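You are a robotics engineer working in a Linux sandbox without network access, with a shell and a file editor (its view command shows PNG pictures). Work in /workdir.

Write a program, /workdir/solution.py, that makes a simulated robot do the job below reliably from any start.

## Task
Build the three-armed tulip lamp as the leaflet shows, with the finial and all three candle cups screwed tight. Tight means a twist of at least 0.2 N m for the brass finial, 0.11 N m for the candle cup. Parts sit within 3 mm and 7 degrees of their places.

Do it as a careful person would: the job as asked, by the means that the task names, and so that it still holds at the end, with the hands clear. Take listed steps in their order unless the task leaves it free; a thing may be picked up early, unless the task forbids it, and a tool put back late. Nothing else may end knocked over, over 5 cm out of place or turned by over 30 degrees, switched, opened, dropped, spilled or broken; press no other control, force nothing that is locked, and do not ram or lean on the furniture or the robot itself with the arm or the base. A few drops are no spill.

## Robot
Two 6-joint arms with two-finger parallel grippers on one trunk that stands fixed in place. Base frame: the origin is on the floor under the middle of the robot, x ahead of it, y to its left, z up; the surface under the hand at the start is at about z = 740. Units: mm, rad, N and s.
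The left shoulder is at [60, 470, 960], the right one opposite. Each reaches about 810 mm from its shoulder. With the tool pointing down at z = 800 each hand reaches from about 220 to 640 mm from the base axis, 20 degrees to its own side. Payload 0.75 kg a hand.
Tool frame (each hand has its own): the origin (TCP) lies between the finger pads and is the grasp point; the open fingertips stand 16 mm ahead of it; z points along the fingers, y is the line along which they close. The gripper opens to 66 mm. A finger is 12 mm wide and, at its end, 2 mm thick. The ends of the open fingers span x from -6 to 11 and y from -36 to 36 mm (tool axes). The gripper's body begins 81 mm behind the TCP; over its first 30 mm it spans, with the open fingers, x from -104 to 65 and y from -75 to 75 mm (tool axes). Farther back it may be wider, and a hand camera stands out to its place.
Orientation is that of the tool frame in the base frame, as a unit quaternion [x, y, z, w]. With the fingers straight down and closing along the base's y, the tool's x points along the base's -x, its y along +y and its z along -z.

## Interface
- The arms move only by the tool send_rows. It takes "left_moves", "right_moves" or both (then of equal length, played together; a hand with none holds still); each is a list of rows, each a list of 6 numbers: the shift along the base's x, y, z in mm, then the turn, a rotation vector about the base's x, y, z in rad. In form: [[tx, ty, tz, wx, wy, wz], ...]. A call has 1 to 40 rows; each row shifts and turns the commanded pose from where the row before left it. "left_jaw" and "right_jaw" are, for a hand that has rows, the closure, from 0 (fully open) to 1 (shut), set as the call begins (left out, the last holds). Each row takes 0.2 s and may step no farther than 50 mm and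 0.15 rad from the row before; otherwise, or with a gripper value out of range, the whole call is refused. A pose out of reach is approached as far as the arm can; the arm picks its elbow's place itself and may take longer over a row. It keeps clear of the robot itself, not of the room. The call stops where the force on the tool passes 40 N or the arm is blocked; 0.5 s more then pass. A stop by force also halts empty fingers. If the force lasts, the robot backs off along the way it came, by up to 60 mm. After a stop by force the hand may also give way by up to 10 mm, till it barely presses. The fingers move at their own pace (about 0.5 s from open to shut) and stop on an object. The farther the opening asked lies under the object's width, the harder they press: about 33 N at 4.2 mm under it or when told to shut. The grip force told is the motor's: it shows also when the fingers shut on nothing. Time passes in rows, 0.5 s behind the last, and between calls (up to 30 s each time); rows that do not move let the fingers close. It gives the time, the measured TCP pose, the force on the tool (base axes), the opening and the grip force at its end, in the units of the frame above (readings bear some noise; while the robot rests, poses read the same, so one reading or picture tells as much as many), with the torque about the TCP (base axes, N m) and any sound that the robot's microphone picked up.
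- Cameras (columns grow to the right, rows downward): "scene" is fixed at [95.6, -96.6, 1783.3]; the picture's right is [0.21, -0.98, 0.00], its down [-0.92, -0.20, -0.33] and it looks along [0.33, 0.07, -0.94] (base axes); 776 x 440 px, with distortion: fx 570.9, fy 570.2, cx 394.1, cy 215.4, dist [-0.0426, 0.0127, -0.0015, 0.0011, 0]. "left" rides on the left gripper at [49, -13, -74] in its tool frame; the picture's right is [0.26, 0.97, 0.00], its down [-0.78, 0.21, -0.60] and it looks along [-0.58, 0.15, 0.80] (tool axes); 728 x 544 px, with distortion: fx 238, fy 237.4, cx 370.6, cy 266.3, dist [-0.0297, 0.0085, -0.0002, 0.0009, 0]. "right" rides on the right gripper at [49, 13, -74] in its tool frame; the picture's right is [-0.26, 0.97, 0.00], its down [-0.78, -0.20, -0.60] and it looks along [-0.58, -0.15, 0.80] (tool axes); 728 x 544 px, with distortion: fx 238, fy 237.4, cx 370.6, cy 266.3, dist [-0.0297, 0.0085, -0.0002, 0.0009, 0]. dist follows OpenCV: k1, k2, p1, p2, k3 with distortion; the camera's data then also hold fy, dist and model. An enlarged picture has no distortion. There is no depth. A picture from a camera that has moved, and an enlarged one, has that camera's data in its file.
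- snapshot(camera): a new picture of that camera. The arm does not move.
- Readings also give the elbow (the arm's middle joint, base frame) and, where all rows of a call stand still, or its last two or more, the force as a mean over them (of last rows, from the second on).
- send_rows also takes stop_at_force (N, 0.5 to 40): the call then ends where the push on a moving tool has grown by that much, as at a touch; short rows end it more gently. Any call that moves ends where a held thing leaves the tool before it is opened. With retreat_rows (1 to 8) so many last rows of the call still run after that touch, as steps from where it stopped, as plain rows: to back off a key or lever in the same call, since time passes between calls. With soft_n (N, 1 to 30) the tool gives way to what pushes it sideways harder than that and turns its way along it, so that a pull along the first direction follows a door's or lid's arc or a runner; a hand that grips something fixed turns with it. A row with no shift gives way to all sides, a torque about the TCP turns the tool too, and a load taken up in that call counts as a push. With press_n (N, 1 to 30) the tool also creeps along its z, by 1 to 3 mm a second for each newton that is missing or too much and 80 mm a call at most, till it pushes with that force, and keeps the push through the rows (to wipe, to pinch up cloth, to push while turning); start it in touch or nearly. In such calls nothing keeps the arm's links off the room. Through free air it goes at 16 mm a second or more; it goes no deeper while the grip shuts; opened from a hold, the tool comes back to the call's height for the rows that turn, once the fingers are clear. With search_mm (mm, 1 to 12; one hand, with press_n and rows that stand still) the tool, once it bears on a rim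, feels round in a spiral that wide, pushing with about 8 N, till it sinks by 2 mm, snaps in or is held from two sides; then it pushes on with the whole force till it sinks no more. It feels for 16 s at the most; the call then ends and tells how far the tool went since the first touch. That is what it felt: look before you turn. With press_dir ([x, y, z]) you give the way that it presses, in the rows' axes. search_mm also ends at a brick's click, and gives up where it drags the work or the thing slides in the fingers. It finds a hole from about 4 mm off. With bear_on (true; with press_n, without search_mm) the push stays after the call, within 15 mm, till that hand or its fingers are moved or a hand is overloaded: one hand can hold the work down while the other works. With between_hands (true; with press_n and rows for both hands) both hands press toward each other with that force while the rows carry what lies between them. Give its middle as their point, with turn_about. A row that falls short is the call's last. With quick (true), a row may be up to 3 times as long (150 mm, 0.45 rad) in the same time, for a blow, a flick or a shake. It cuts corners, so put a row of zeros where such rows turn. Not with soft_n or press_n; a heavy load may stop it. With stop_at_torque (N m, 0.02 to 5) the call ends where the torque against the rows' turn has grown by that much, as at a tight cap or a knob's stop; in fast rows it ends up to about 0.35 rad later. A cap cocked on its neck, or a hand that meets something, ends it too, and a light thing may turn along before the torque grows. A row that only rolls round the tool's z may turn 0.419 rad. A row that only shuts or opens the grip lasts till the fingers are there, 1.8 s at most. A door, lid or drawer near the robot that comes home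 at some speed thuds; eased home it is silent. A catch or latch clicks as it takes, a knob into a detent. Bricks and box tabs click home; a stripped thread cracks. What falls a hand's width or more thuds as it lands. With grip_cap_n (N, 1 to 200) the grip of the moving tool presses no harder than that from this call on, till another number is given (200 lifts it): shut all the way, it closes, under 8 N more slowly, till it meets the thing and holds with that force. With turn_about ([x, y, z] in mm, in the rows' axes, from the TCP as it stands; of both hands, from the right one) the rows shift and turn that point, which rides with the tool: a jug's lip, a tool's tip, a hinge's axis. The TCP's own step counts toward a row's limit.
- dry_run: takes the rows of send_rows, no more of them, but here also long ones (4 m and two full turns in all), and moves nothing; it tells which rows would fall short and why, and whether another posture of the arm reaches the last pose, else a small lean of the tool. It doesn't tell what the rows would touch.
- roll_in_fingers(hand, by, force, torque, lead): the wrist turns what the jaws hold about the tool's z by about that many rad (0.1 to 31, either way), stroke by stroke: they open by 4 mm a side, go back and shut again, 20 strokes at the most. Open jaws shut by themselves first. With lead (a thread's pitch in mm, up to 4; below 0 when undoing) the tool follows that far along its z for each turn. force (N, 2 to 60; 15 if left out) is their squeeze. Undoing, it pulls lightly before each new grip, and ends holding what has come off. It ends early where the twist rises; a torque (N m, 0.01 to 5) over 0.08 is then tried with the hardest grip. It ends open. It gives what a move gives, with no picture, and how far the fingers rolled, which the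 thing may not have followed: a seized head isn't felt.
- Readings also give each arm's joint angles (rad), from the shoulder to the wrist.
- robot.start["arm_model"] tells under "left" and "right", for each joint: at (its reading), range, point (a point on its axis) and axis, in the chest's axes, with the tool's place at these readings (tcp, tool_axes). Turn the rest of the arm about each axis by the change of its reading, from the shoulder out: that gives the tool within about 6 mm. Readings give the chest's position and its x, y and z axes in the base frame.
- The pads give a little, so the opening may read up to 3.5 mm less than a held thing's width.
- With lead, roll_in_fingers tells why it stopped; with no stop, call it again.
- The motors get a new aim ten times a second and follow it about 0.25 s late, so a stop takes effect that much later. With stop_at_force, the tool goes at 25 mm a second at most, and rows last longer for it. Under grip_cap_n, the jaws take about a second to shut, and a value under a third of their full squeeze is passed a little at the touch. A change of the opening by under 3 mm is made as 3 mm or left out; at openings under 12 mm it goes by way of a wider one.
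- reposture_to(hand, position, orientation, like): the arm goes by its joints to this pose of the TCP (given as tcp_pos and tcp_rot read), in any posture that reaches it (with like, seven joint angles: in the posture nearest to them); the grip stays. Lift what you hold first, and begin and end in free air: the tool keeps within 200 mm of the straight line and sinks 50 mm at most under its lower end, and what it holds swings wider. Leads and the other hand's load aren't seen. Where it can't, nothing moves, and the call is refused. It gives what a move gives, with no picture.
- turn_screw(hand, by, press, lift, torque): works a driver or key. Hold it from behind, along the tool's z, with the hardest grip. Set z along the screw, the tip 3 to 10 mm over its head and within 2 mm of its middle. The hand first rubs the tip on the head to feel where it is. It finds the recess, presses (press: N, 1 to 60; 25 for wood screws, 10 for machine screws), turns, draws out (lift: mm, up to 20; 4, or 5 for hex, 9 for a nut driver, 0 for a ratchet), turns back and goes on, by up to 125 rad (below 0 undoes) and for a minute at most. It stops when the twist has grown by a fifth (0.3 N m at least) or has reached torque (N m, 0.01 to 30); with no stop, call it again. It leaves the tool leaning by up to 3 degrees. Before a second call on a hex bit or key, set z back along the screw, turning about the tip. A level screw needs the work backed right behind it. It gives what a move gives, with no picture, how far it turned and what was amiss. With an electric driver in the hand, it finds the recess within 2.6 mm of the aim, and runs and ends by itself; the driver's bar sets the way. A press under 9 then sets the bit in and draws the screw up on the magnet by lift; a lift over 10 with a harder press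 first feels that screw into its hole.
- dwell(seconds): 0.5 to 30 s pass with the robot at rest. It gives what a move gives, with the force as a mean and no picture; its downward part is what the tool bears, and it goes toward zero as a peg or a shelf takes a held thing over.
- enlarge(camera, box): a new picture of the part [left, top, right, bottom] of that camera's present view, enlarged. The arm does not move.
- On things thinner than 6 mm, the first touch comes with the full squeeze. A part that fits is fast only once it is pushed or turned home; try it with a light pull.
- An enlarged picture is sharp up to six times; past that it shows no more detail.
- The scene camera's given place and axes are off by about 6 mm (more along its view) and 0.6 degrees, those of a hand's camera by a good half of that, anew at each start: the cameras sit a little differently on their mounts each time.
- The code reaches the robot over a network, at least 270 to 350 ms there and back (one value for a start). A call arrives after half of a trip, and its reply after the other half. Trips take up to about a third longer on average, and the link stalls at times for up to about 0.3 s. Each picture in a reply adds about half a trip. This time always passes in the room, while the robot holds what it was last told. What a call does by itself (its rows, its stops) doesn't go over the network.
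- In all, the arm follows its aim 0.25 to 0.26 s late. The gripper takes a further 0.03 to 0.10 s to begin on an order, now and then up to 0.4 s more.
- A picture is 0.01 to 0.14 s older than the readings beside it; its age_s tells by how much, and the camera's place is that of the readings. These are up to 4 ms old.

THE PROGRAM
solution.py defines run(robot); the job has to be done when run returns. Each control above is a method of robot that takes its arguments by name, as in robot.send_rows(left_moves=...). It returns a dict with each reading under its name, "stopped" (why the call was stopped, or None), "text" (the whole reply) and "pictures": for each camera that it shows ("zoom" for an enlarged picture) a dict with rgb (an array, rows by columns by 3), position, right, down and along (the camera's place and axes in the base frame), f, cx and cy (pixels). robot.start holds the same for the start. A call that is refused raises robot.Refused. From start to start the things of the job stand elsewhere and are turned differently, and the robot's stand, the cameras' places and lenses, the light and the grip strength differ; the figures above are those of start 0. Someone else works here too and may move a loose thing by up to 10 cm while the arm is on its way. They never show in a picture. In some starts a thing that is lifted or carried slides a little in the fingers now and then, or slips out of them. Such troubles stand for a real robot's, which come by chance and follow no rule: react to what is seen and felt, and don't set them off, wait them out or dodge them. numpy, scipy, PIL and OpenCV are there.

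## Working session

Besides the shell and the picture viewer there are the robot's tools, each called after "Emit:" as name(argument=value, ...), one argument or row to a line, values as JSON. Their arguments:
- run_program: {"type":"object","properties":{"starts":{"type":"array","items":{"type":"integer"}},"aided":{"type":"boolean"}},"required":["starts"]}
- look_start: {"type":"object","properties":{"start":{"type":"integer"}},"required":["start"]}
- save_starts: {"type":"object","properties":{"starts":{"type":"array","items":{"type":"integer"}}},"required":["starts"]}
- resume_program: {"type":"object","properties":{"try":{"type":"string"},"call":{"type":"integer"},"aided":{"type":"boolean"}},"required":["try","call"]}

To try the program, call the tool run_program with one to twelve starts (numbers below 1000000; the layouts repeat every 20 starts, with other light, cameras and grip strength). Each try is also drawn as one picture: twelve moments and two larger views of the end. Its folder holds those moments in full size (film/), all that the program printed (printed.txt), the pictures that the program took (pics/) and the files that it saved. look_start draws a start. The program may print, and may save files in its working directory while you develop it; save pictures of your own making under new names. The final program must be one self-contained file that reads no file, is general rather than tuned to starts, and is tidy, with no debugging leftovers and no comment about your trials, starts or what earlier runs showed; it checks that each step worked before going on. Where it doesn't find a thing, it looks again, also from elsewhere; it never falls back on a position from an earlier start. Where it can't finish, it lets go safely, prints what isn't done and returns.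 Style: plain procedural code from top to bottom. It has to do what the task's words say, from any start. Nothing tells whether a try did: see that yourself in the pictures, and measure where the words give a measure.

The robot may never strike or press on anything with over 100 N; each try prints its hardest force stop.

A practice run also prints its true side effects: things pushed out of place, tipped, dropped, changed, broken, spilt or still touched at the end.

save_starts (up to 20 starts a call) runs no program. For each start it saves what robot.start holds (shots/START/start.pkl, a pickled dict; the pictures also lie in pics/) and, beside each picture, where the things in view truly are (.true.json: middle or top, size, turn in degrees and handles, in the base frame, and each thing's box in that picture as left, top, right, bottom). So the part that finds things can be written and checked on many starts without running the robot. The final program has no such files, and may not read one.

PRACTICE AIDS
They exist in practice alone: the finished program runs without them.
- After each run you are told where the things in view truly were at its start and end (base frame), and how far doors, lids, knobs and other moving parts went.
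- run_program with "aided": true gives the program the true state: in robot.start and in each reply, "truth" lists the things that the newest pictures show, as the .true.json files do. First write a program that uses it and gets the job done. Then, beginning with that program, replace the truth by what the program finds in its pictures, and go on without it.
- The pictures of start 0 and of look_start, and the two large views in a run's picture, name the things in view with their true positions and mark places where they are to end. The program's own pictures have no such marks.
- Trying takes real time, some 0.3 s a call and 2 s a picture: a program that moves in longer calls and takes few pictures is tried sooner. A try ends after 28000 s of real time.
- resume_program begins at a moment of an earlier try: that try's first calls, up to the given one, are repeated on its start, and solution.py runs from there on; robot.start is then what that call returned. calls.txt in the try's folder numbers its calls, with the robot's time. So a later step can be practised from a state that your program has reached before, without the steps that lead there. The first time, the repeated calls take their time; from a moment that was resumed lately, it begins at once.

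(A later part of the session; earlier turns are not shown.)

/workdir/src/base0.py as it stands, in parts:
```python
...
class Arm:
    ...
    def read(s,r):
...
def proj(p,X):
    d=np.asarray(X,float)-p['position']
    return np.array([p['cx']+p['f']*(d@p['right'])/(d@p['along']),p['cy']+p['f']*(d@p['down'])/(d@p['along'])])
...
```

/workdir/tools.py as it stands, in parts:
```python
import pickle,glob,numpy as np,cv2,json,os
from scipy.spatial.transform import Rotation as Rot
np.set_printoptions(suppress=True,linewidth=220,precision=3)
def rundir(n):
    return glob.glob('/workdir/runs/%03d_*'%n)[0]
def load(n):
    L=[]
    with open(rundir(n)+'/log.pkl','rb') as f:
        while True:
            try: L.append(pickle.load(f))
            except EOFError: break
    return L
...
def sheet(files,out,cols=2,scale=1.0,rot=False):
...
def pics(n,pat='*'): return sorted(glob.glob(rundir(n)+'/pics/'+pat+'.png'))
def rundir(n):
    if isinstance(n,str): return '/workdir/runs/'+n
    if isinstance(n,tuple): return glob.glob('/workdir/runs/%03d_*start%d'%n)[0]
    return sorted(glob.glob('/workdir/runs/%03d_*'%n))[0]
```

```bash
cd /workdir; grep -n "blob\|width\|call" runs/008_start17/printed.txt | tr '\n' ';'; python3 -c "
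from tools import *
L=load(8)
print([(n,kw['camera'][0]) for n,name,kw,r in L if name=='enlarge'])
print([os.path.basename(f)[:3] for f in pics(8,'*zoom')])
for n,name,kw,r in L:
    if name=='send_rows' and 178<n<195: print(n,r['right_tcp_pos'],r['right_joint angles'],r['right_ft_force'],[(k,r[k]) for k in r if k not in L[1][3] or (k=='stopped' and r[k])])
"
```

```text
2:blob shift [3.9 4.3 0. ];5:finial width 23.7 32.9;7:finial call 17;15:blob shift [-3.6  5.   0. ];18:hub width 21.4 33.1;20:hub call 50;30:blob shift [2.  4.3 0. ];33:bead width 36.6 32.6;35:bead call 86;43:blob shift [-7.3 -6.8  0. ];46:cup width 26.5 32.9;48:cup call 119;56:blob shift [52.6 -6.1  0. ];59:shade width 0.0 25.7;61:shade call 152;71:foot width 7.6 32.4;76:foot call 185;84:blob shift [-3.6 -2.   0. ];87:pan width 52.4 32.8;89:pan call 215;99:candle width 18.9 32.7;101:candle call 248;111:arm width 7.1 33.0;114:arm call 281;[(11, 'r'), (14, 'r'), (18, 'r'), (21, 'l'), (24, 'l'), (44, 'r'), (47, 'r'), (51, 'r'), (54, 'l'), (56, 'l'), (60, 'l'), (80, 'r'), (83, 'r'), (87, 'r'), (90, 'l'), (93, 'l'), (113, 'r'), (116, 'r'), (120, 'r'), (123, 'l'), (126, 'l'), (146, 'r'), (149, 'r'), (153, 'r'), (156, 'l'), (159, 'l'), (179, 'r'), (182, 'r'), (186, 'r'), (189, 'l'), (209, 'l'), (212, 'l'), (216, 'l'), (219, 'r'), (222, 'r'), (242, 'l'), (245, 'l'), (249, 'l'), (252, 'r'), (255, 'r'), (275, 'l'), (278, 'l'), (282, 'l'), (285, 'r'), (287, 'r'), (291, 'r')]
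['013', '017', '022', '026', '030', '056', '059', '065', '068', '071', '077', '101', '105', '110', '114', '117', '141', '144', '149', '152', '156', '178', '181', '186', '189', '193', '215', '218', '222', '226', '247', '251', '255', '258', '262', '283', '286', '291', '294', '297', '319', '322', '326', '329', '331', '336']
180 [428.8, -44.5, 848.3] [0.855, 0.876, 0.0, 0.89, 0.005, 1.375, 0.85] [-7.6, -6.9, 3.0] [('left_mean force', [3.09, -1.77, -1.18]), ('right_mean force', [-1.94, -0.61, 4.62]), ("right joints allow a turn about the tool's z of", [2.094, -3.84])]
181 [428.8, -44.5, 848.3] [0.855, 0.876, 0.0, 0.89, 0.005, 1.375, 0.85] [-6.9, -6.1, 3.2] [('left_mean force', [3.17, -1.64, -1.11]), ('right_mean force', [-7.51, -6.48, 2.9]), ("right joints allow a turn about the tool's z of", [2.094, -3.84])]
183 [430.2, -47.1, 877.6] [0.852, 0.874, 0.0, 0.794, -0.002, 1.496, 0.853] [-14.1, -17.1, -17.8] [("right joints allow a turn about the tool's z of", [2.094, -3.84])]
184 [430.4, -42.5, 960.5] [0.857, 0.979, 0.0, 0.312, 0.0, 1.874, 0.857] [-14.1, -16.8, -15.5] [('right hand out of reach, approached as far as the arm can', 'row 4 (row 4: the arm is stretched; short by 8.0 mm and 0.0 rad)'), ("right joints allow a turn about the tool's z of", [2.094, -3.84])]
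185 [422.9, -44.5, 906.3] [0.864, 1.012, 0.0, 0.44, 0.002, 1.813, 0.942] [-23.4, -26.7, -17.3] [('stopped', 'stopped in row 3 (right hand): the force on the tool passed its limit at 40 N (the readings are from after the stop); the commanded pose is now the measured one'), ("right joints allow a turn about the tool's z of", [2.094, -4.014]), ('stops so far', '1, the hardest at 40 N'), ('stopped in row 3 (right hand)', 'the force on the tool passed its limit at 40 N (the readings are from after the stop); the commanded pose is now the measured one')]
187 [423.6, -44.9, 901.1] [0.862, 1.019, 0.0, 0.442, 0.002, 1.808, 0.942] [-1.3, -1.2, -9.2] [('stops so far', '1, the hardest at 40 N')]
190 [423.6, -45.2, 900.2] [0.862, 1.021, 0.0, 0.443, 0.002, 1.808, 0.942] [-1.4, -2.2, -12.1] [('stops so far', '1, the hardest at 40 N')]
191 [427.5, -48.4, 944.6] [0.853, 1.037, 0.0, 0.258, 0.002, 1.936, 0.864] [7.8, 9.8, -25.1] [('right hand out of reach, approached as far as the arm can', 'row 4 (row 4: the arm is stretched; short by 11.0 mm and 0.017 rad)'), ("right joints allow a turn about the tool's z of", [2.094, -3.84]), ('stops so far', '1, the hardest at 40 N')]
192 [426.8, -51.9, 886.9] [0.85, 1.026, 0.0, 0.478, 0.002, 1.792, 0.846] [-3.3, -1.9, -2.6] [('stopped', 'stopped in row 2 (right hand): the force on the tool passed its limit at 40 N (the readings are from after the stop); the commanded pose is now the measured one'), ("right joints allow a turn about the tool's z of", [2.094, -3.84]), ('stops so far', '2, the hardest at 40 N'), ('stopped in row 2 (right hand)', 'the force on the tool passed its limit at 40 N (the readings are from after the stop); the commanded pose is now the measured one')]
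193 [437.8, -65.2, 850.1] [0.829, 0.867, 0.0, 0.901, -0.026, 1.414, 0.838] [15.5, 8.2, 11.8] [("right joints allow a turn about the tool's z of", [2.094, -3.84]), ('stops so far', '2, the hardest at 40 N')]
194 [416.9, -36.1, 865.9] [0.878, 0.869, 0.0, 0.845, 0.01, 1.44, 0.871] [-16.3, -21.2, -15.8] [("right joints allow a turn about the tool's z of", [2.094, -3.84]), ('stops so far', '2, the hardest at 40 N')]
```

```bash
cd /workdir; python3 -c "
from tools import *
f=lambda *a:[rundir(8)+'/pics/%03d_zoom.png'%i for i in a]
sheet(f(26,30,68,71,77,114),'v/a.png',2,rot=True)
sheet(f(117,152,156,258,262,294),'v/b.png',2,rot=True)
sheet(f(22,65,110,149,255,291,326,329,226),'v/c.png',3,scale=0.66,rot=True)
"
```

```text
(no output)
```

View /workdir/v/a.png

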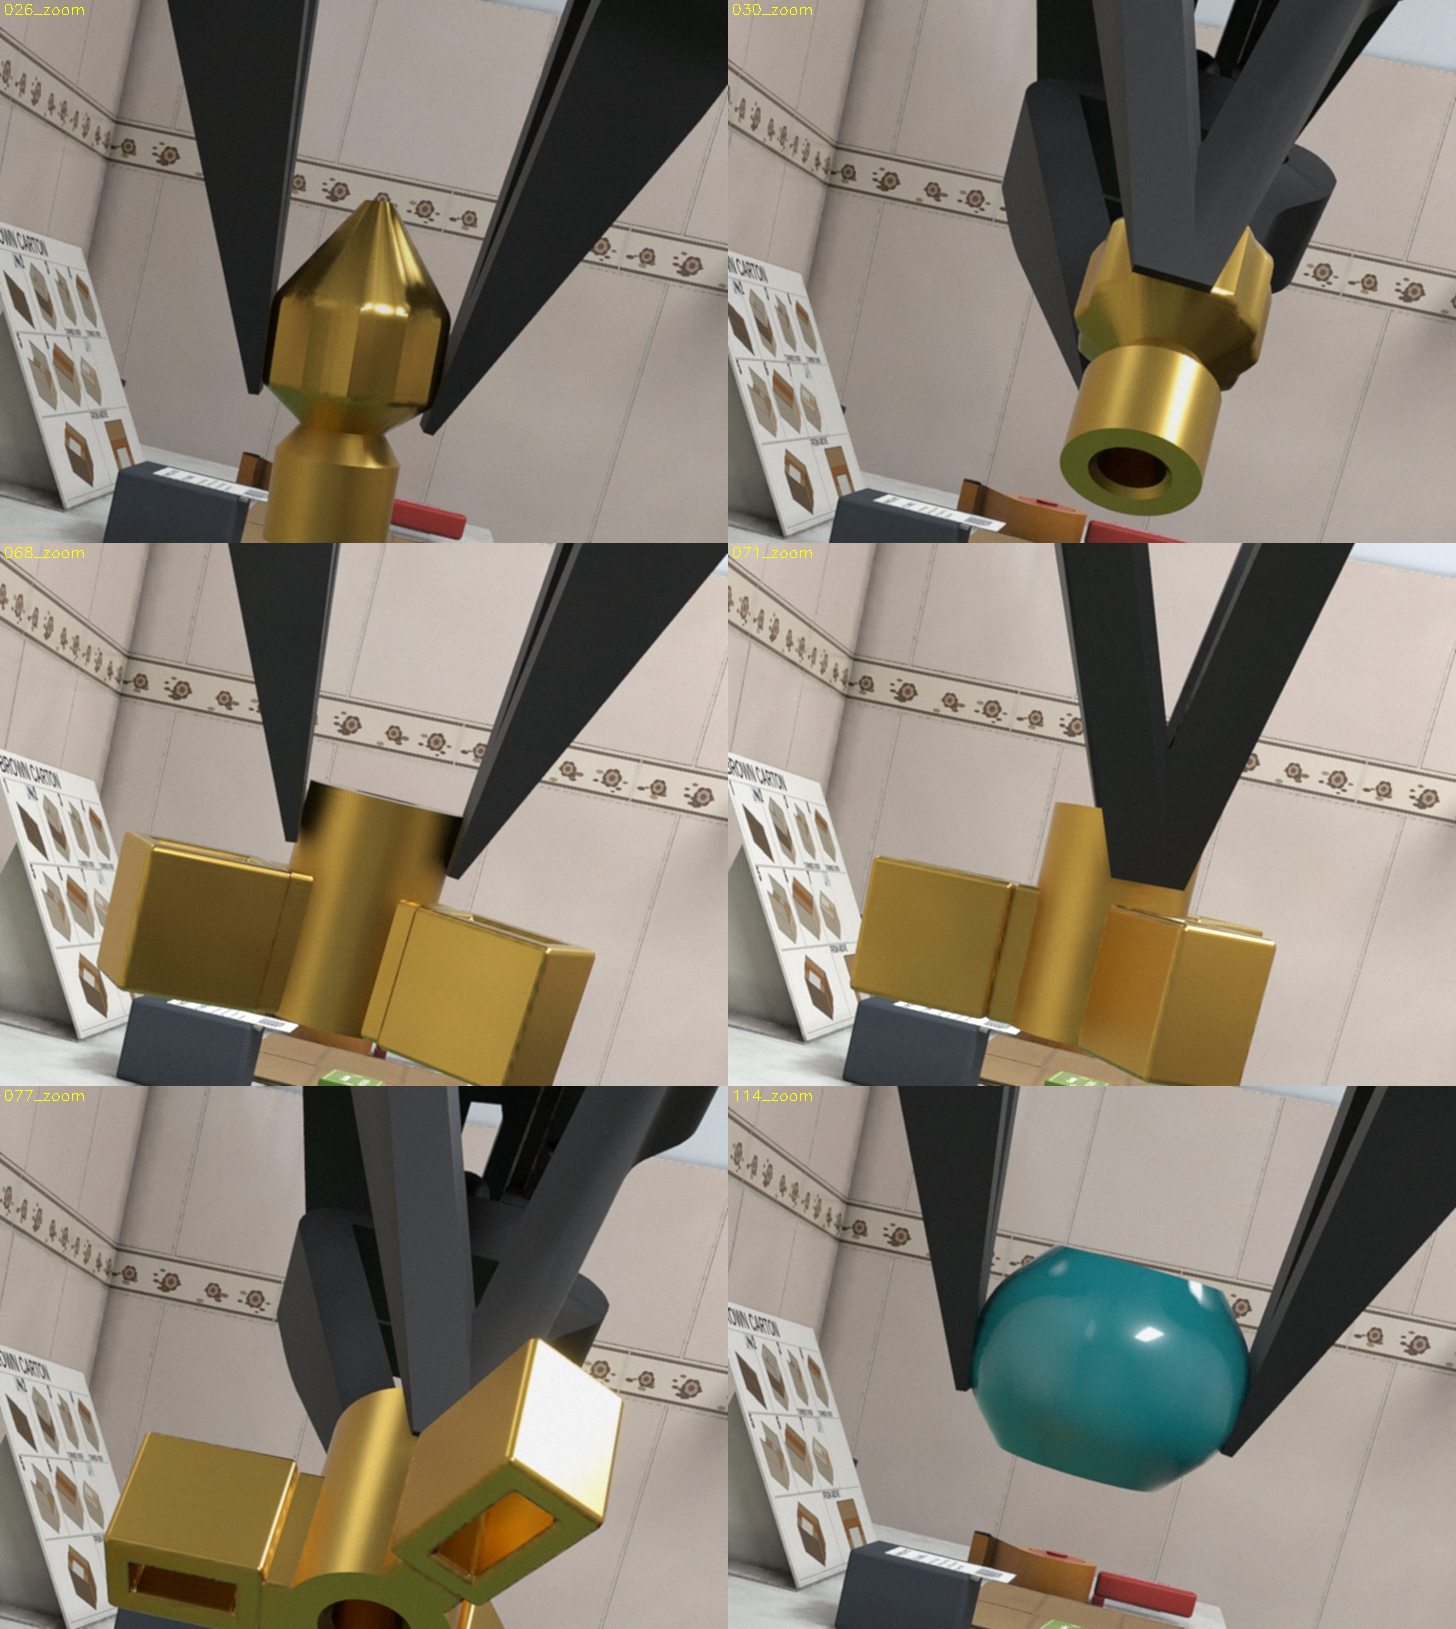

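View /workdir/v/b.png

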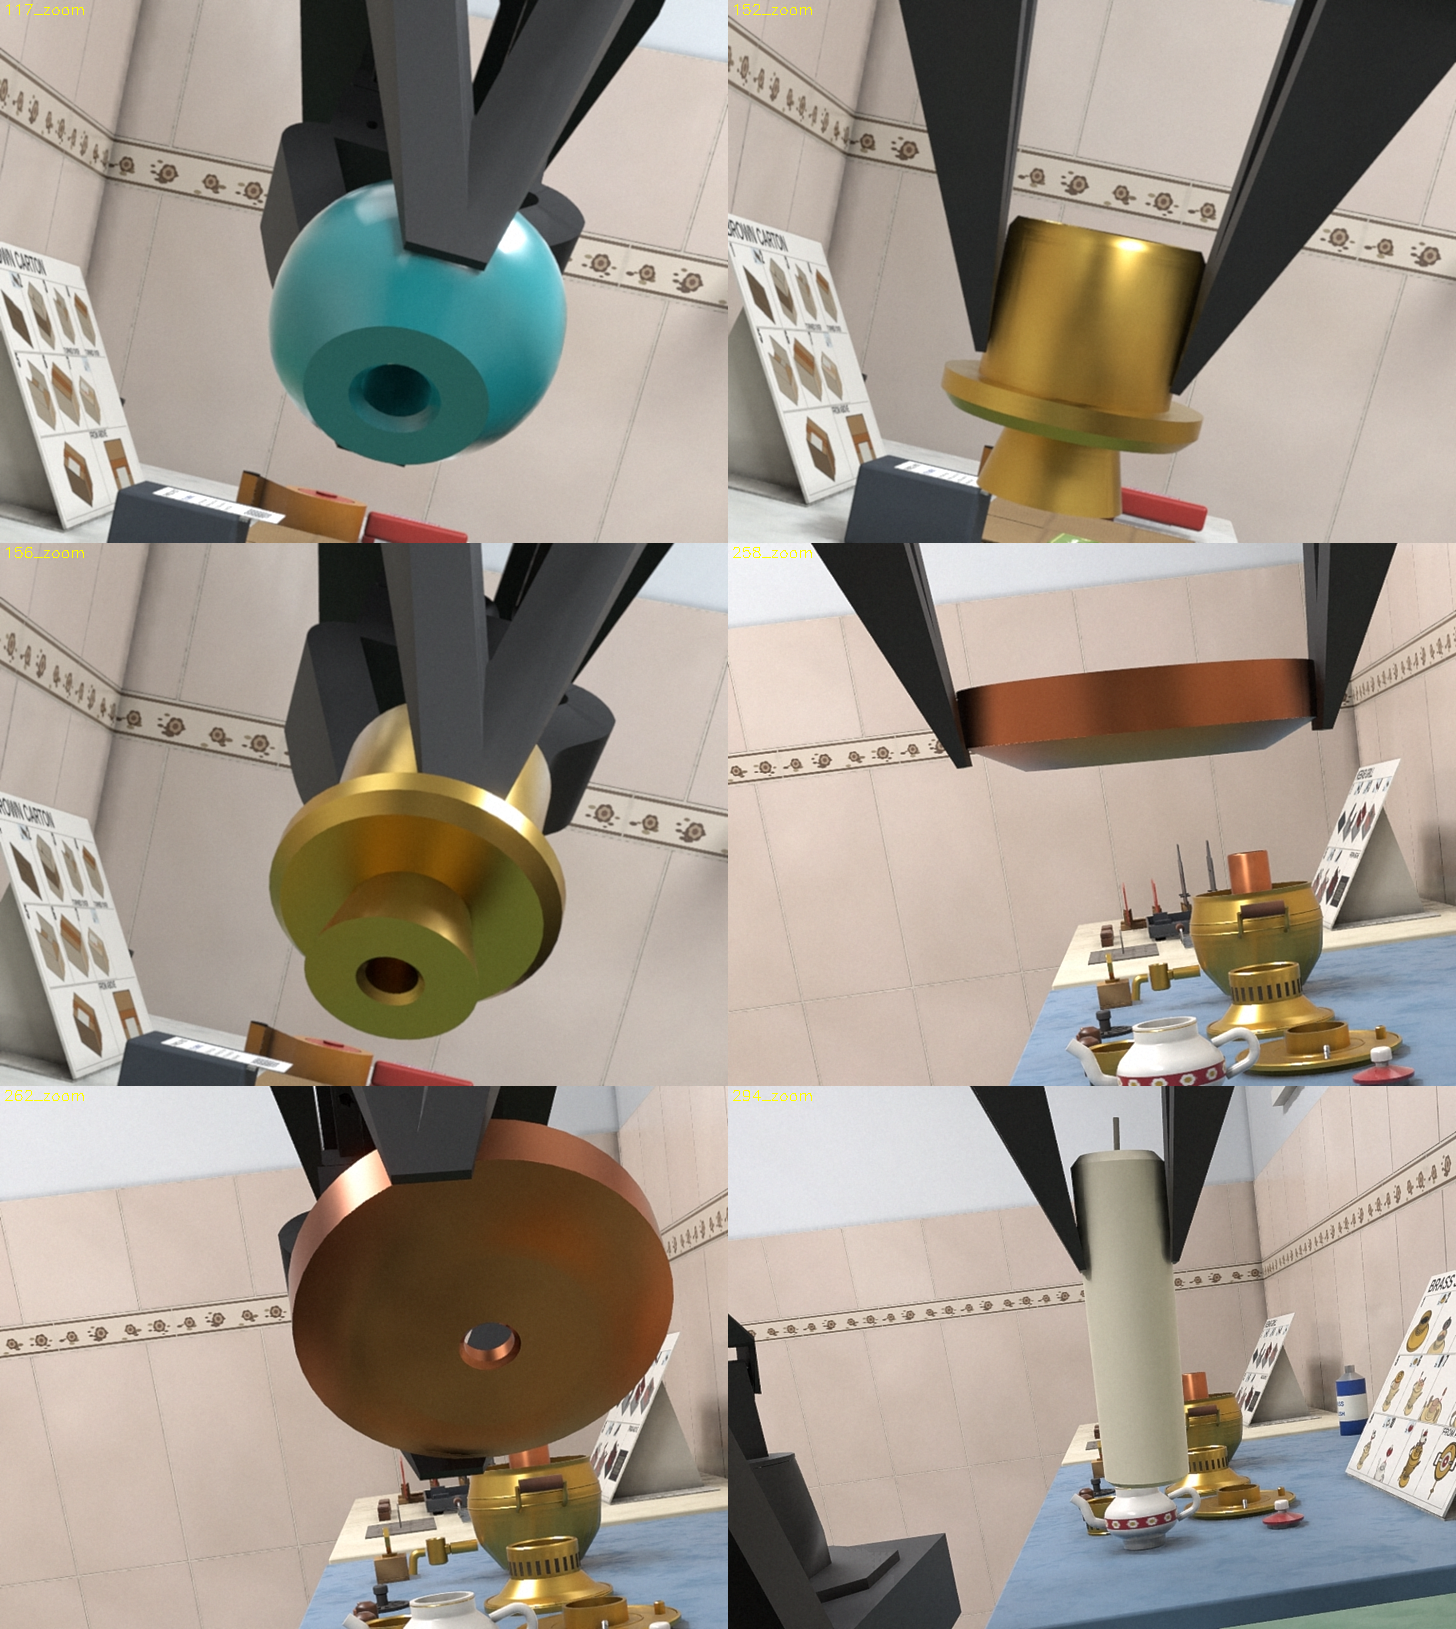

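View /workdir/v/c.png

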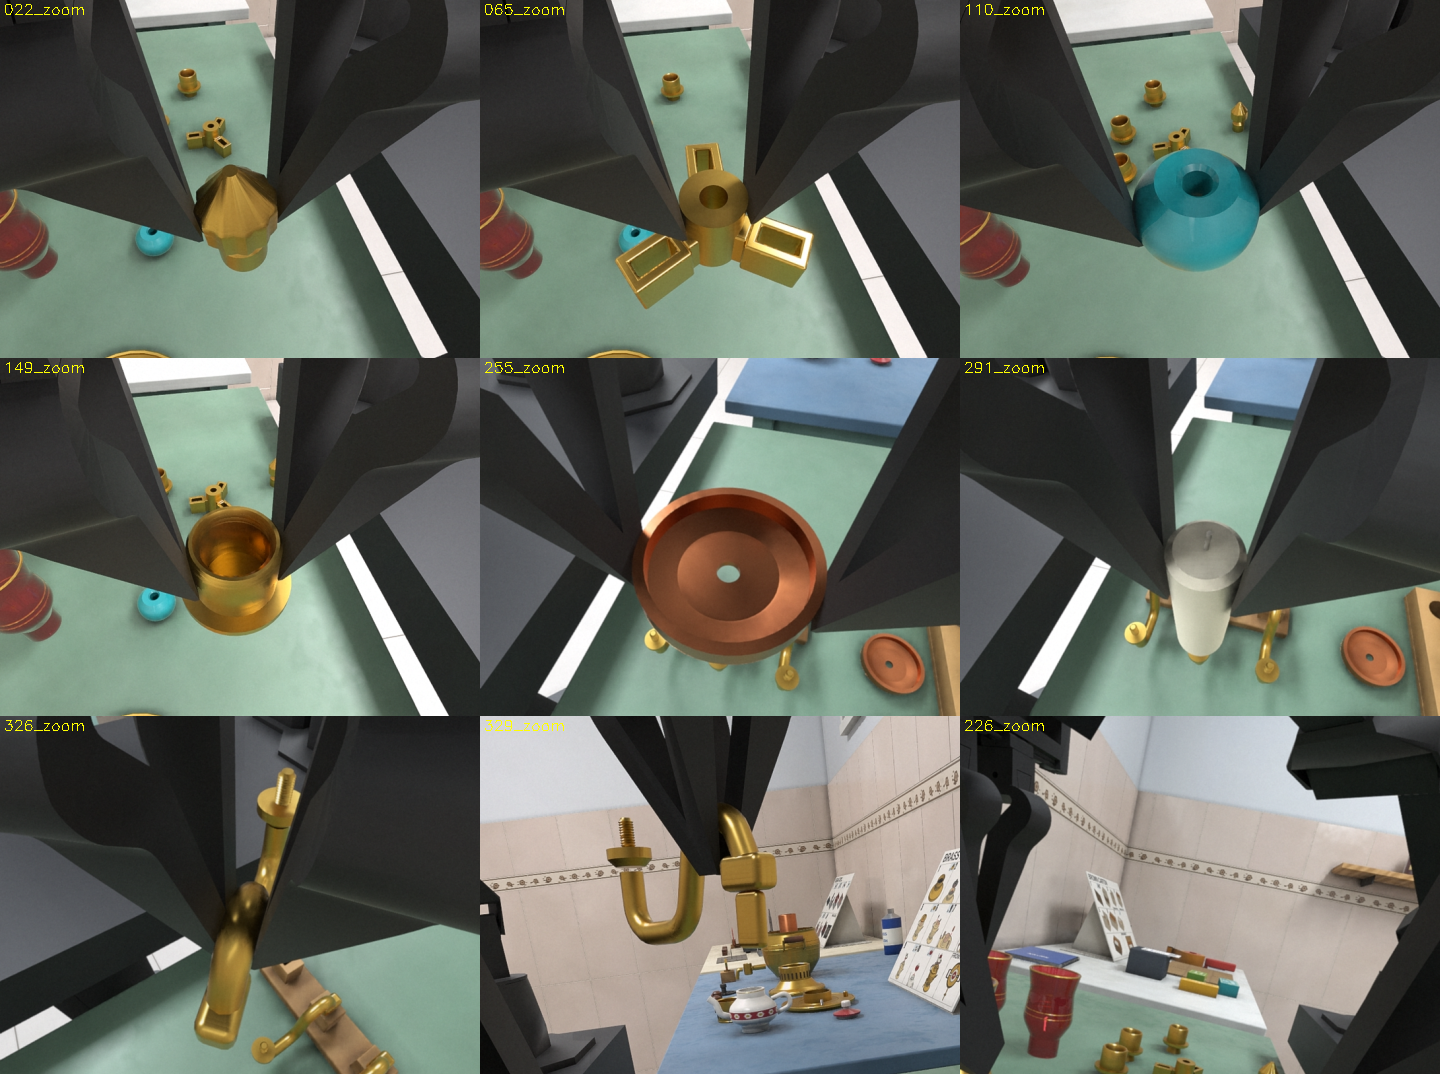

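```bash
cd /workdir; cat > src/a_geom.py <<'E'
import cv2
import numpy as np
from scipy import ndimage
from scipy.spatial.transform import Rotation

UP = np.array([0.0, 0.0, 1.0])
deg = np.radians


# ---------------------------------------------------------------- poses

def turn(v):
    """Rotation matrix of a rotation vector."""
    return cv2.Rodrigues(np.asarray(v, float))[0]


def rotvec(R):
    return Rotation.from_matrix(R[:3, :3]).as_rotvec()


def pose(p=(0, 0, 0), R=np.eye(3)):
    T = np.eye(4)
    T[:3, :3], T[:3, 3] = R, p
    return T


def upright(x, y, z, yaw=0.0):
    return pose((x, y, z), turn((0, 0, yaw)))


def inv(T):
    return pose(-T[:3, :3].T @ T[:3, 3], T[:3, :3].T)


def carry(T, X):
    return np.asarray(X, float) @ T[:3, :3].T + T[:3, 3]


def unit(v):
    return v / np.maximum(np.linalg.norm(v, axis=-1, keepdims=True), 1e-9)


def wrap(a, period=2 * np.pi):
    return (a + period / 2) % period - period / 2


def yaw_of(T):
    return np.arctan2(T[1, 0], T[0, 0])


def lean_of(T):
    return np.arccos(np.clip(T[2, 2], -1, 1))


def swing(a, b):
    """The shortest rotation that takes direction a to direction b."""
    axis = np.cross(a, b)
    return turn(unit(axis) * np.arctan2(np.linalg.norm(axis), a @ b))


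def nudged(T, step):
    """T shifted by step[:3] and turned by step[3:], both in its own axes."""
    return T @ pose(step[:3], turn(step[3:]))


def difference(A, B):
    """The step that nudges A into B."""
    D = inv(A) @ B
    return np.r_[D[:3, 3], rotvec(D)]

E
cat > src/b_shapes.py <<'E'

# ---------------------------------------------------------------- shapes
# A shape holds sharp edges (point, direction), pairs of neighbouring surface points
# with their normals (the outline passes between them) and solids that hide things.

def shape(edges=(), skins=(), solids=()):
    pairs = []
    for X, N in skins:
        grid = np.concatenate([X, N], -1)
        pairs.append(np.concatenate([grid[1:], grid[:-1]], -1).reshape(-1, 12))
        pairs.append(np.concatenate([grid[:, 1:], grid[:, :-1]], -1).reshape(-1, 12))
    return dict(edges=np.vstack([np.zeros((0, 6)), *edges]),
                pairs=np.vstack([np.zeros((0, 12)), *pairs]), solids=list(solids))


def joined(*pieces):
    """One shape out of (shape, pose) pieces."""
    edges, pairs, solids = [], [], []
    for s, T in pieces:
        for rows, out in ((s['edges'], edges), (s['pairs'], pairs)):
            v = rows.reshape(-1, 2, 3) @ T[:3, :3].T
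            v[:, 0] += T[:3, 3]
            out.append(v.reshape(rows.shape))
        solids += [(T @ S, lo, hi, depth) for S, lo, hi, depth in s['solids']]
    return dict(edges=np.vstack(edges), pairs=np.vstack(pairs), solids=solids)


def line(a, b, gap=1.2):
    a, b = np.array(a, float), np.array(b, float)
    n = max(1, int(np.linalg.norm(b - a) / gap))
    X = a + (b - a) * ((np.arange(n) + 0.5) / n)[:, None]
    return np.c_[X, np.tile(unit(b - a), (n, 1))]


def ring(r, z, gap=1.2):
    a = np.linspace(0, 2 * np.pi, int(np.clip(2 * np.pi * r / gap, 16, 160)), endpoint=False)
    return np.c_[r * np.cos(a), r * np.sin(a), z + 0 * a, -np.sin(a), np.cos(a), 0 * a]


def depth_map(mask, corner, cell):
    """A function that tells how deep points (a, b) lie within a drawn figure."""
    depth = (ndimage.distance_transform_edt(mask) * cell - cell / 2).astype(np.float32)

    def depth_at(a, b):
        i = np.clip(np.rint((b - corner[1]) / cell).astype(int), 0, depth.shape[0] - 1)
        j = np.clip(np.rint((a - corner[0]) / cell).astype(int), 0, depth.shape[1] - 1)
        return depth[i, j]
    return depth_at


def lathe(profile, rings=(), gap=1.2):
    """A turned solid. The (r, z) profile runs counterclockwise; rings lists its crisp corners."""
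    P = np.array(profile, float)
    along = np.diff(P, axis=0)
    normal = unit(np.c_[along[:, 1], -along[:, 0]])
    rows = []
    for i, n in enumerate(normal):
        count = max(1, int(np.linalg.norm(along[i]) / gap))
        rows += [np.r_[P[i] + along[i] * (k + 0.5) / count, n] for k in range(count)]
        if i + 1 < len(normal) and i + 1 not in rings and n[0] * normal[i + 1, 1] > n[1] * normal[i + 1, 0]:
            rows += [np.r_[P[i + 1], n], np.r_[P[i + 1], normal[i + 1]]]
        else:
            rows.append(np.full(4, np.nan))
    r, z, nr, nz = np.array(rows).T[:, :, None]
    a = np.linspace(0, 2 * np.pi, 73)
    skin = (np.stack([r * np.cos(a), r * np.sin(a), z + 0 * a], -1),
            np.stack([nr * np.cos(a), nr * np.sin(a), nz + 0 * a], -1))
    cell, (r1, z1), z0 = 0.125, P.max(0), P[:, 1].min()
    corner = np.array([-2.0, z0 - 1])
    mask = np.zeros((int((z1 - z0 + 2) / cell), int((r1 + 3) / cell)), np.uint8)
    figure = np.where(P == [0, np.inf], -2, P)
    cv2.fillPoly(mask, [np.rint((figure - corner) / cell).astype(np.int32)], 1)
    depth_at = depth_map(mask, corner, cell)
    solid = (pose(), (-r1, -r1, z0), (r1, r1, z1), lambda X: depth_at(np.hypot(X[..., 0], X[..., 1]), X[..., 2]))
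    return shape([ring(*P[i], gap) for i in rings], [skin], [solid])


def rectangle(lo, hi, z, inset=0.0):
    """The four sides of a level rectangle, short of its corners by inset."""
    (x0, y0), (x1, y1) = lo[:2], hi[:2]
    return [line((x0 + inset, y, z), (x1 - inset, y, z)) for y in (y0, y1)] + \
           [line((x, y0 + inset, z), (x, y1 - inset, z)) for x in (x0, x1)]


def block(lo, hi, radius):
    """A box with rounded edges."""
    lo, hi = np.array(lo, float), np.array(hi, float)
    middle, half = (lo + hi) / 2, (hi - lo) / 2 - radius
    skins = []
    for i in range(3):
        j, k = (i + 1) % 3, (i + 2) % 3
        for a0 in np.arange(4) * np.pi / 2:
            a = a0 + np.linspace(0, np.pi / 2, 5)
            t = np.linspace(-half[i], half[i], max(2, int(2 * half[i] / 1.2)))
            X, N = np.zeros((2, len(t), 5, 3))
            N[..., j], N[..., k] = np.cos(a), np.sin(a)
            X[..., i] = t[:, None]
            X[..., j], X[..., k] = np.sign(np.cos(a[2])) * half[j], np.sign(np.sin(a[2])) * half[k]
            skins.append((middle + X + radius * N, N))

    def depth(X):
        return radius - np.linalg.norm(np.maximum(abs(X - middle) - half, 0), axis=-1)
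    return shape(skins=skins, solids=[(pose(), lo, hi, depth)])


def tube(path, radius):
    """A round tube along a path of (x, z) points."""
    P = np.array(path, float)
    along = unit(np.gradient(P, axis=0))
    a = np.linspace(0, 2 * np.pi, 25)
    N = np.stack([-along[:, 1:] * np.cos(a), np.sin(a) + 0 * along[:, 1:], along[:, :1] * np.cos(a)], -1)
    X = np.c_[P[:, 0], 0 * P[:, 0], P[:, 1]][:, None] + radius * N
    cell, corner, far = 0.125, P.min(0) - radius - 1, P.max(0) + radius + 1
    mask = np.ones(((far - corner) / cell).astype(int)[::-1], np.uint8)
    cv2.polylines(mask, [np.rint((P - corner) / cell).astype(np.int32)], False, 0)
    away = depth_map(mask, corner, cell)
    solid = (pose(), (corner[0], -radius, corner[1]), (far[0], radius, far[1]),
             lambda X: radius - np.hypot(away(X[..., 0], X[..., 2]), X[..., 1]))
    return shape(skins=[(X, N)], solids=[solid])


def hull(points):
    """A convex solid that only hides things."""
    points = np.array(points, float)
    planes = np.unique(ConvexHull(points).equations.round(5), axis=0)
    return shape(solids=[(pose(), points.min(0), points.max(0), lambda X: -(X @ planes[:, :3].T + planes[:, 3]).max(-1))])


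def hidden(X, eye, solids):
    """Which of the points X are hidden from the eye by any of the solids."""
    out = np.zeros(len(X), bool)
    for S, lo, hi, depth in solids:
        P, E = carry(inv(S), X), carry(inv(S), eye)
        way = unit(E - P) + 1e-9
        t0, t1 = (np.array(lo) - P) / way, (np.array(hi) - P) / way
        near = np.maximum(np.minimum(t0, t1).max(1), 0.3)
        far = np.minimum(np.maximum(t0, t1).min(1), np.linalg.norm(E - P, axis=1))
        test = np.flatnonzero((far > near) & ~out)
        if len(test):
            steps = int(np.clip((far - near)[test].max() / 0.8, 4, 90))
            t = near[test, None] + (far - near)[test, None] * np.linspace(0, 1, steps) ** 1.5
            out[test] = depth(P[test, None] + t[..., None] * way[test, None]).max(1) > 0.22
    return out


def outline(model, eye, others=()):
    """The visible edge points of a shape, each with the direction across the edge."""
    A, B = model['pairs'][:, :6], model['pairs'][:, 6:]
    a, b = (np.einsum('ij,ij->i', P[:, 3:], eye - P[:, :3]) for P in (A, B))
    k = np.flatnonzero(a * b < 0)
    rim = A[k] + (B[k] - A[k]) * (a[k] / (a[k] - b[k]))[:, None]
    edges = model['edges']
    across = np.cross(edges[:, 3:], unit(eye - edges[:, :3]))
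    clear = np.linalg.norm(across, axis=1) > 0.25
    X = np.vstack([rim[:, :3], edges[clear, :3]])
    N = unit(np.vstack([rim[:, 3:], across[clear]]))
    seen = ~hidden(X, eye, list(others) + model['solids'])
    return X[seen], N[seen]

E
sed -i 's/^from scipy.spatial.transform import Rotation/from scipy.spatial import ConvexHull\nfrom scipy.spatial.transform import Rotation/' src/a_geom.py
cat > src/c_fit.py <<'E'

# ---------------------------------------------------------------- fitting shapes to pictures
# A view is an undistorted picture with its lens. Poses here are in the camera's frame.

def view_of(picture):
    rgb = picture['rgb']
    f, cx, cy = picture['f'], picture['cx'], picture['cy']
    if 'dist' in picture:
        lens = np.array([[f, 0, cx], [0, picture['fy'], cy], [0, 0, 1]])
        plain = np.array([[f, 0, cx], [0, f, cy], [0, 0, 1]])
        rgb = cv2.undistort(rgb, lens, np.array(picture['dist'], float), None, plain)
    axes = Rotation.from_matrix(np.array([picture['right'], picture['down'], picture['along']]).T).as_matrix()
    return dict(image=cv2.GaussianBlur(rgb.astype(np.float32), (0, 0), 0.8), f=f, centre=np.array([cx, cy]),
                size=np.array(rgb.shape[1::-1]), told=pose(picture['position'], axes))


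def project(view, X):
    return view['centre'] + view['f'] * X[..., :2] / np.maximum(X[..., 2:], 1e-3)


def ray(view, uv):
    uv = np.asarray(uv, float)
    return np.concatenate([(uv - view['centre']) / view['f'], np.ones(uv.shape[:-1] + (1,))], -1)


def in_picture(view, uv, margin=4):
    return ((uv > margin) & (uv < view['size'] - 1 - margin)).all(-1)


def drawn(view, model, T, others=()):
    """The outline of a shape at pose T: its points, their pixels and the pixel direction across it."""
    back = inv(T)
    solids = [(back @ S, *rest) for S, *rest in others]
    X, N = outline(model, back[:3, 3], solids)
    uv, across = project(view, carry(T, X)), unit((N @ T[:3, :3].T)[:, :2])
    keep = in_picture(view, uv)
    return X[keep], uv[keep], across[keep]


def edges_across(view, uv, across, reach):
    """The edges on a short line across each pixel: their offsets and strengths (0 to 1)."""
    k = np.arange(-reach - 2, reach + 3)
    side = across[:, ::-1] * [1, -1]
    colour = 0
    for s in (-2.0, 0.0, 2.0):
        at = (uv[:, None] + s * side[:, None] + k[:, None] * across[:, None]).astype(np.float32)
        colour = colour + cv2.remap(view['image'], at[..., 0], at[..., 1], cv2.INTER_LINEAR,
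                                    borderMode=cv2.BORDER_REPLICATE) / 3
    slope = np.linalg.norm(colour[:, 2:] - colour[:, :-2], axis=-1) / 2
    left, mid, right = slope[:, :-2], slope[:, 1:-1], slope[:, 2:]
    peak = (mid > left) & (mid >= right)
    offset = k[2:-2] + np.where(peak, (right - left) / np.maximum(2 * (2 * mid - left - right), 1e-6), 0)
    contrast = np.maximum(mid - 1.0, 0) / (1.5 + 0.035 * colour[:, 2:-2].mean(-1))
    return offset, peak * contrast ** 2 / (1 + contrast ** 2)


def pixel_rates(view, T, X, across):
    """How fast each outline point moves across its edge when T is nudged."""
    C = carry(T, X)
    g = np.c_[across, -(across * C[:, :2]).sum(1) / C[:, 2]] * view['f'] / C[:, 2:]
    g = g @ T[:3, :3]
    return np.c_[g, np.cross(X, g)]


def edge_maps(view):
    """For eight directions, how strong an edge across that direction is at each pixel."""
    if 'maps' not in view:
        image = cv2.GaussianBlur(view['image'], (0, 0), 0.7)
        gx, gy = (cv2.Sobel(image, cv2.CV_32F, *d, scale=0.125) for d in ((1, 0), (0, 1)))
        xx, xy, yy = (gx * gx).sum(-1), (gx * gy).sum(-1), (gy * gy).sum(-1)
        contrast = np.maximum(np.sqrt(xx + yy) - 1.0, 0) / (1.5 + 0.035 * image.mean(-1))
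        strength, way = contrast ** 2 / (1 + contrast ** 2), np.arctan2(2 * xy, xx - yy) / 2
        maps = [strength * np.cos(way - i * np.pi / 8) ** 8 for i in range(8)]
        maps = [cv2.GaussianBlur(m, (0, 0), 1.5) for m in maps]
        view['maps'] = np.array([m - cv2.blur(m, (25, 25)) for m in maps], np.float32)
    return view['maps']


def slide(view, model, T, others, reach, count=1):
    """The poses, shifted across the view by up to reach pixels, at which the outline lies best."""
    X, uv, across = drawn(view, model, T, others)
    if len(X) < 10:
        return [T]
    reach = int(reach)
    maps = np.pad(edge_maps(view), ((0, 0), (reach, reach), (reach, reach)))
    way = np.rint(np.arctan2(across[:, 1], across[:, 0]) / (np.pi / 8)).astype(int) % 8
    score = np.zeros((2 * reach + 1, 2 * reach + 1), np.float32)
    for (u, v), i in zip(np.rint(uv).astype(int), way):
        score += maps[i, v:v + 2 * reach + 1, u:u + 2 * reach + 1]
    peaks = np.argwhere(score == ndimage.maximum_filter(score, 9))
    peaks = peaks[np.argsort(-score[tuple(peaks.T)])[:count]]
    middle = carry(T, X.mean(0))
    at = project(view, middle)
    return [pose((ray(view, at + p[::-1] - reach) - ray(view, at)) * middle[2]) @ T for p in peaks]


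def refine(views, model, T, others, expected, spread, blur=(5, 3, 2, 1.3, 0.9, 0.9)):
    """Draws the outline of a shape onto the edges in the views, which share one camera pose.
    The pose is held to the expected one by spread (mm and rad in its own axes).
    Gives the pose, the share of the outline that lies on edges and the pose's covariance."""
    hold = np.diag(1 / np.square(spread))
    share, normal, count = 0.0, hold, 0
    for sigma in blur:
        found = []
        for view in views:
            X, uv, across = drawn(view, model, T, others)
            if len(X):
                found.append((pixel_rates(view, T, X, across), *edges_across(view, uv, across, int(2.5 * sigma + 1))))
        if not found:
            break
        J, offset, strength = (np.vstack(v) for v in zip(*found))
        step, off = np.zeros(6), difference(expected, T)
        for _ in range(4):
            miss = offset - (J @ step)[:, None]
            w = strength * np.exp(-0.5 * (miss / sigma) ** 2)
            total = w.sum(1)
            weight = total / (total + 0.25) / (2.0 * sigma) ** 2
            normal = (J.T * weight) @ J + hold
            aim = (w * offset).sum(1) / np.maximum(total, 1e-9)
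            step = np.linalg.solve(normal, (J.T * weight) @ aim - hold @ off)
        T = nudged(T, step)
        share, count = (strength * np.exp(-0.5 * (miss / 1.2) ** 2)).max(1).mean(), len(J)
    return dict(pose=T, share=share, count=count, cov=np.linalg.inv(normal))

E
cat > dev.py <<'E'
from tools import *
import sys
def lib(*names):
    g={}
    exec(''.join(open('/workdir/src/'+n+'.py').read() for n in names),g)
    return g
def loadpic(run,name):
    b=rundir(run)+'/pics/'+name
    p=json.load(open(b+'.json'));p['rgb']=cv2.imread(b+'.png')[...,::-1].copy()
    for k in ('position','right','down','along'): p[k]=np.array(p[k])
    return p
def overlay(G,view,items,others=(),S=1,col=(0,0,255),im=None):
    if im is None:
        im=np.clip(view['image'][...,::-1],0,255).astype(np.uint8)
        im=cv2.resize(im,None,fx=S,fy=S,interpolation=cv2.INTER_CUBIC) if S!=1 else im.copy()
    for m,T in items:
        X,uv,a=G['drawn'](view,m,T,others)
        if not len(X): continue
        o,s=G['edges_across'](view,uv,a,3)
        good=(s*np.exp(-0.5*(o/1.2)**2)).max(1)
        for p,g in zip(uv,good):
            cv2.circle(im,tuple(int(v) for v in np.rint(((p+0.5)*S-0.5)*16)),14 if S==1 else 20,(255,0,0) if g>0.35 else col,-1,cv2.LINE_AA,4)
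    return im
def crop_to(G,view,m,T,im,S=1,pad=20,size=None):
    X,uv,a=G['drawn'](view,m,T,())
    lo=np.maximum(uv.min(0)-pad,0).astype(int)*S;hi=(uv.max(0)+pad).astype(int)*S
    c=im[lo[1]:hi[1],lo[0]:hi[0]]
    if size:
        k=size/max(c.shape[:2]);c=cv2.resize(c,None,fx=k,fy=k,interpolation=cv2.INTER_AREA if k<1 else cv2.INTER_CUBIC)
    return c
E
python3 -c "
from tools import *
f=lambda *a:[rundir(8)+'/pics/%03d_zoom.png'%i for i in a]
sheet(f(329,331,178,181),'v/a.png',2,rot=True)
"
```

```text
(no output)
```

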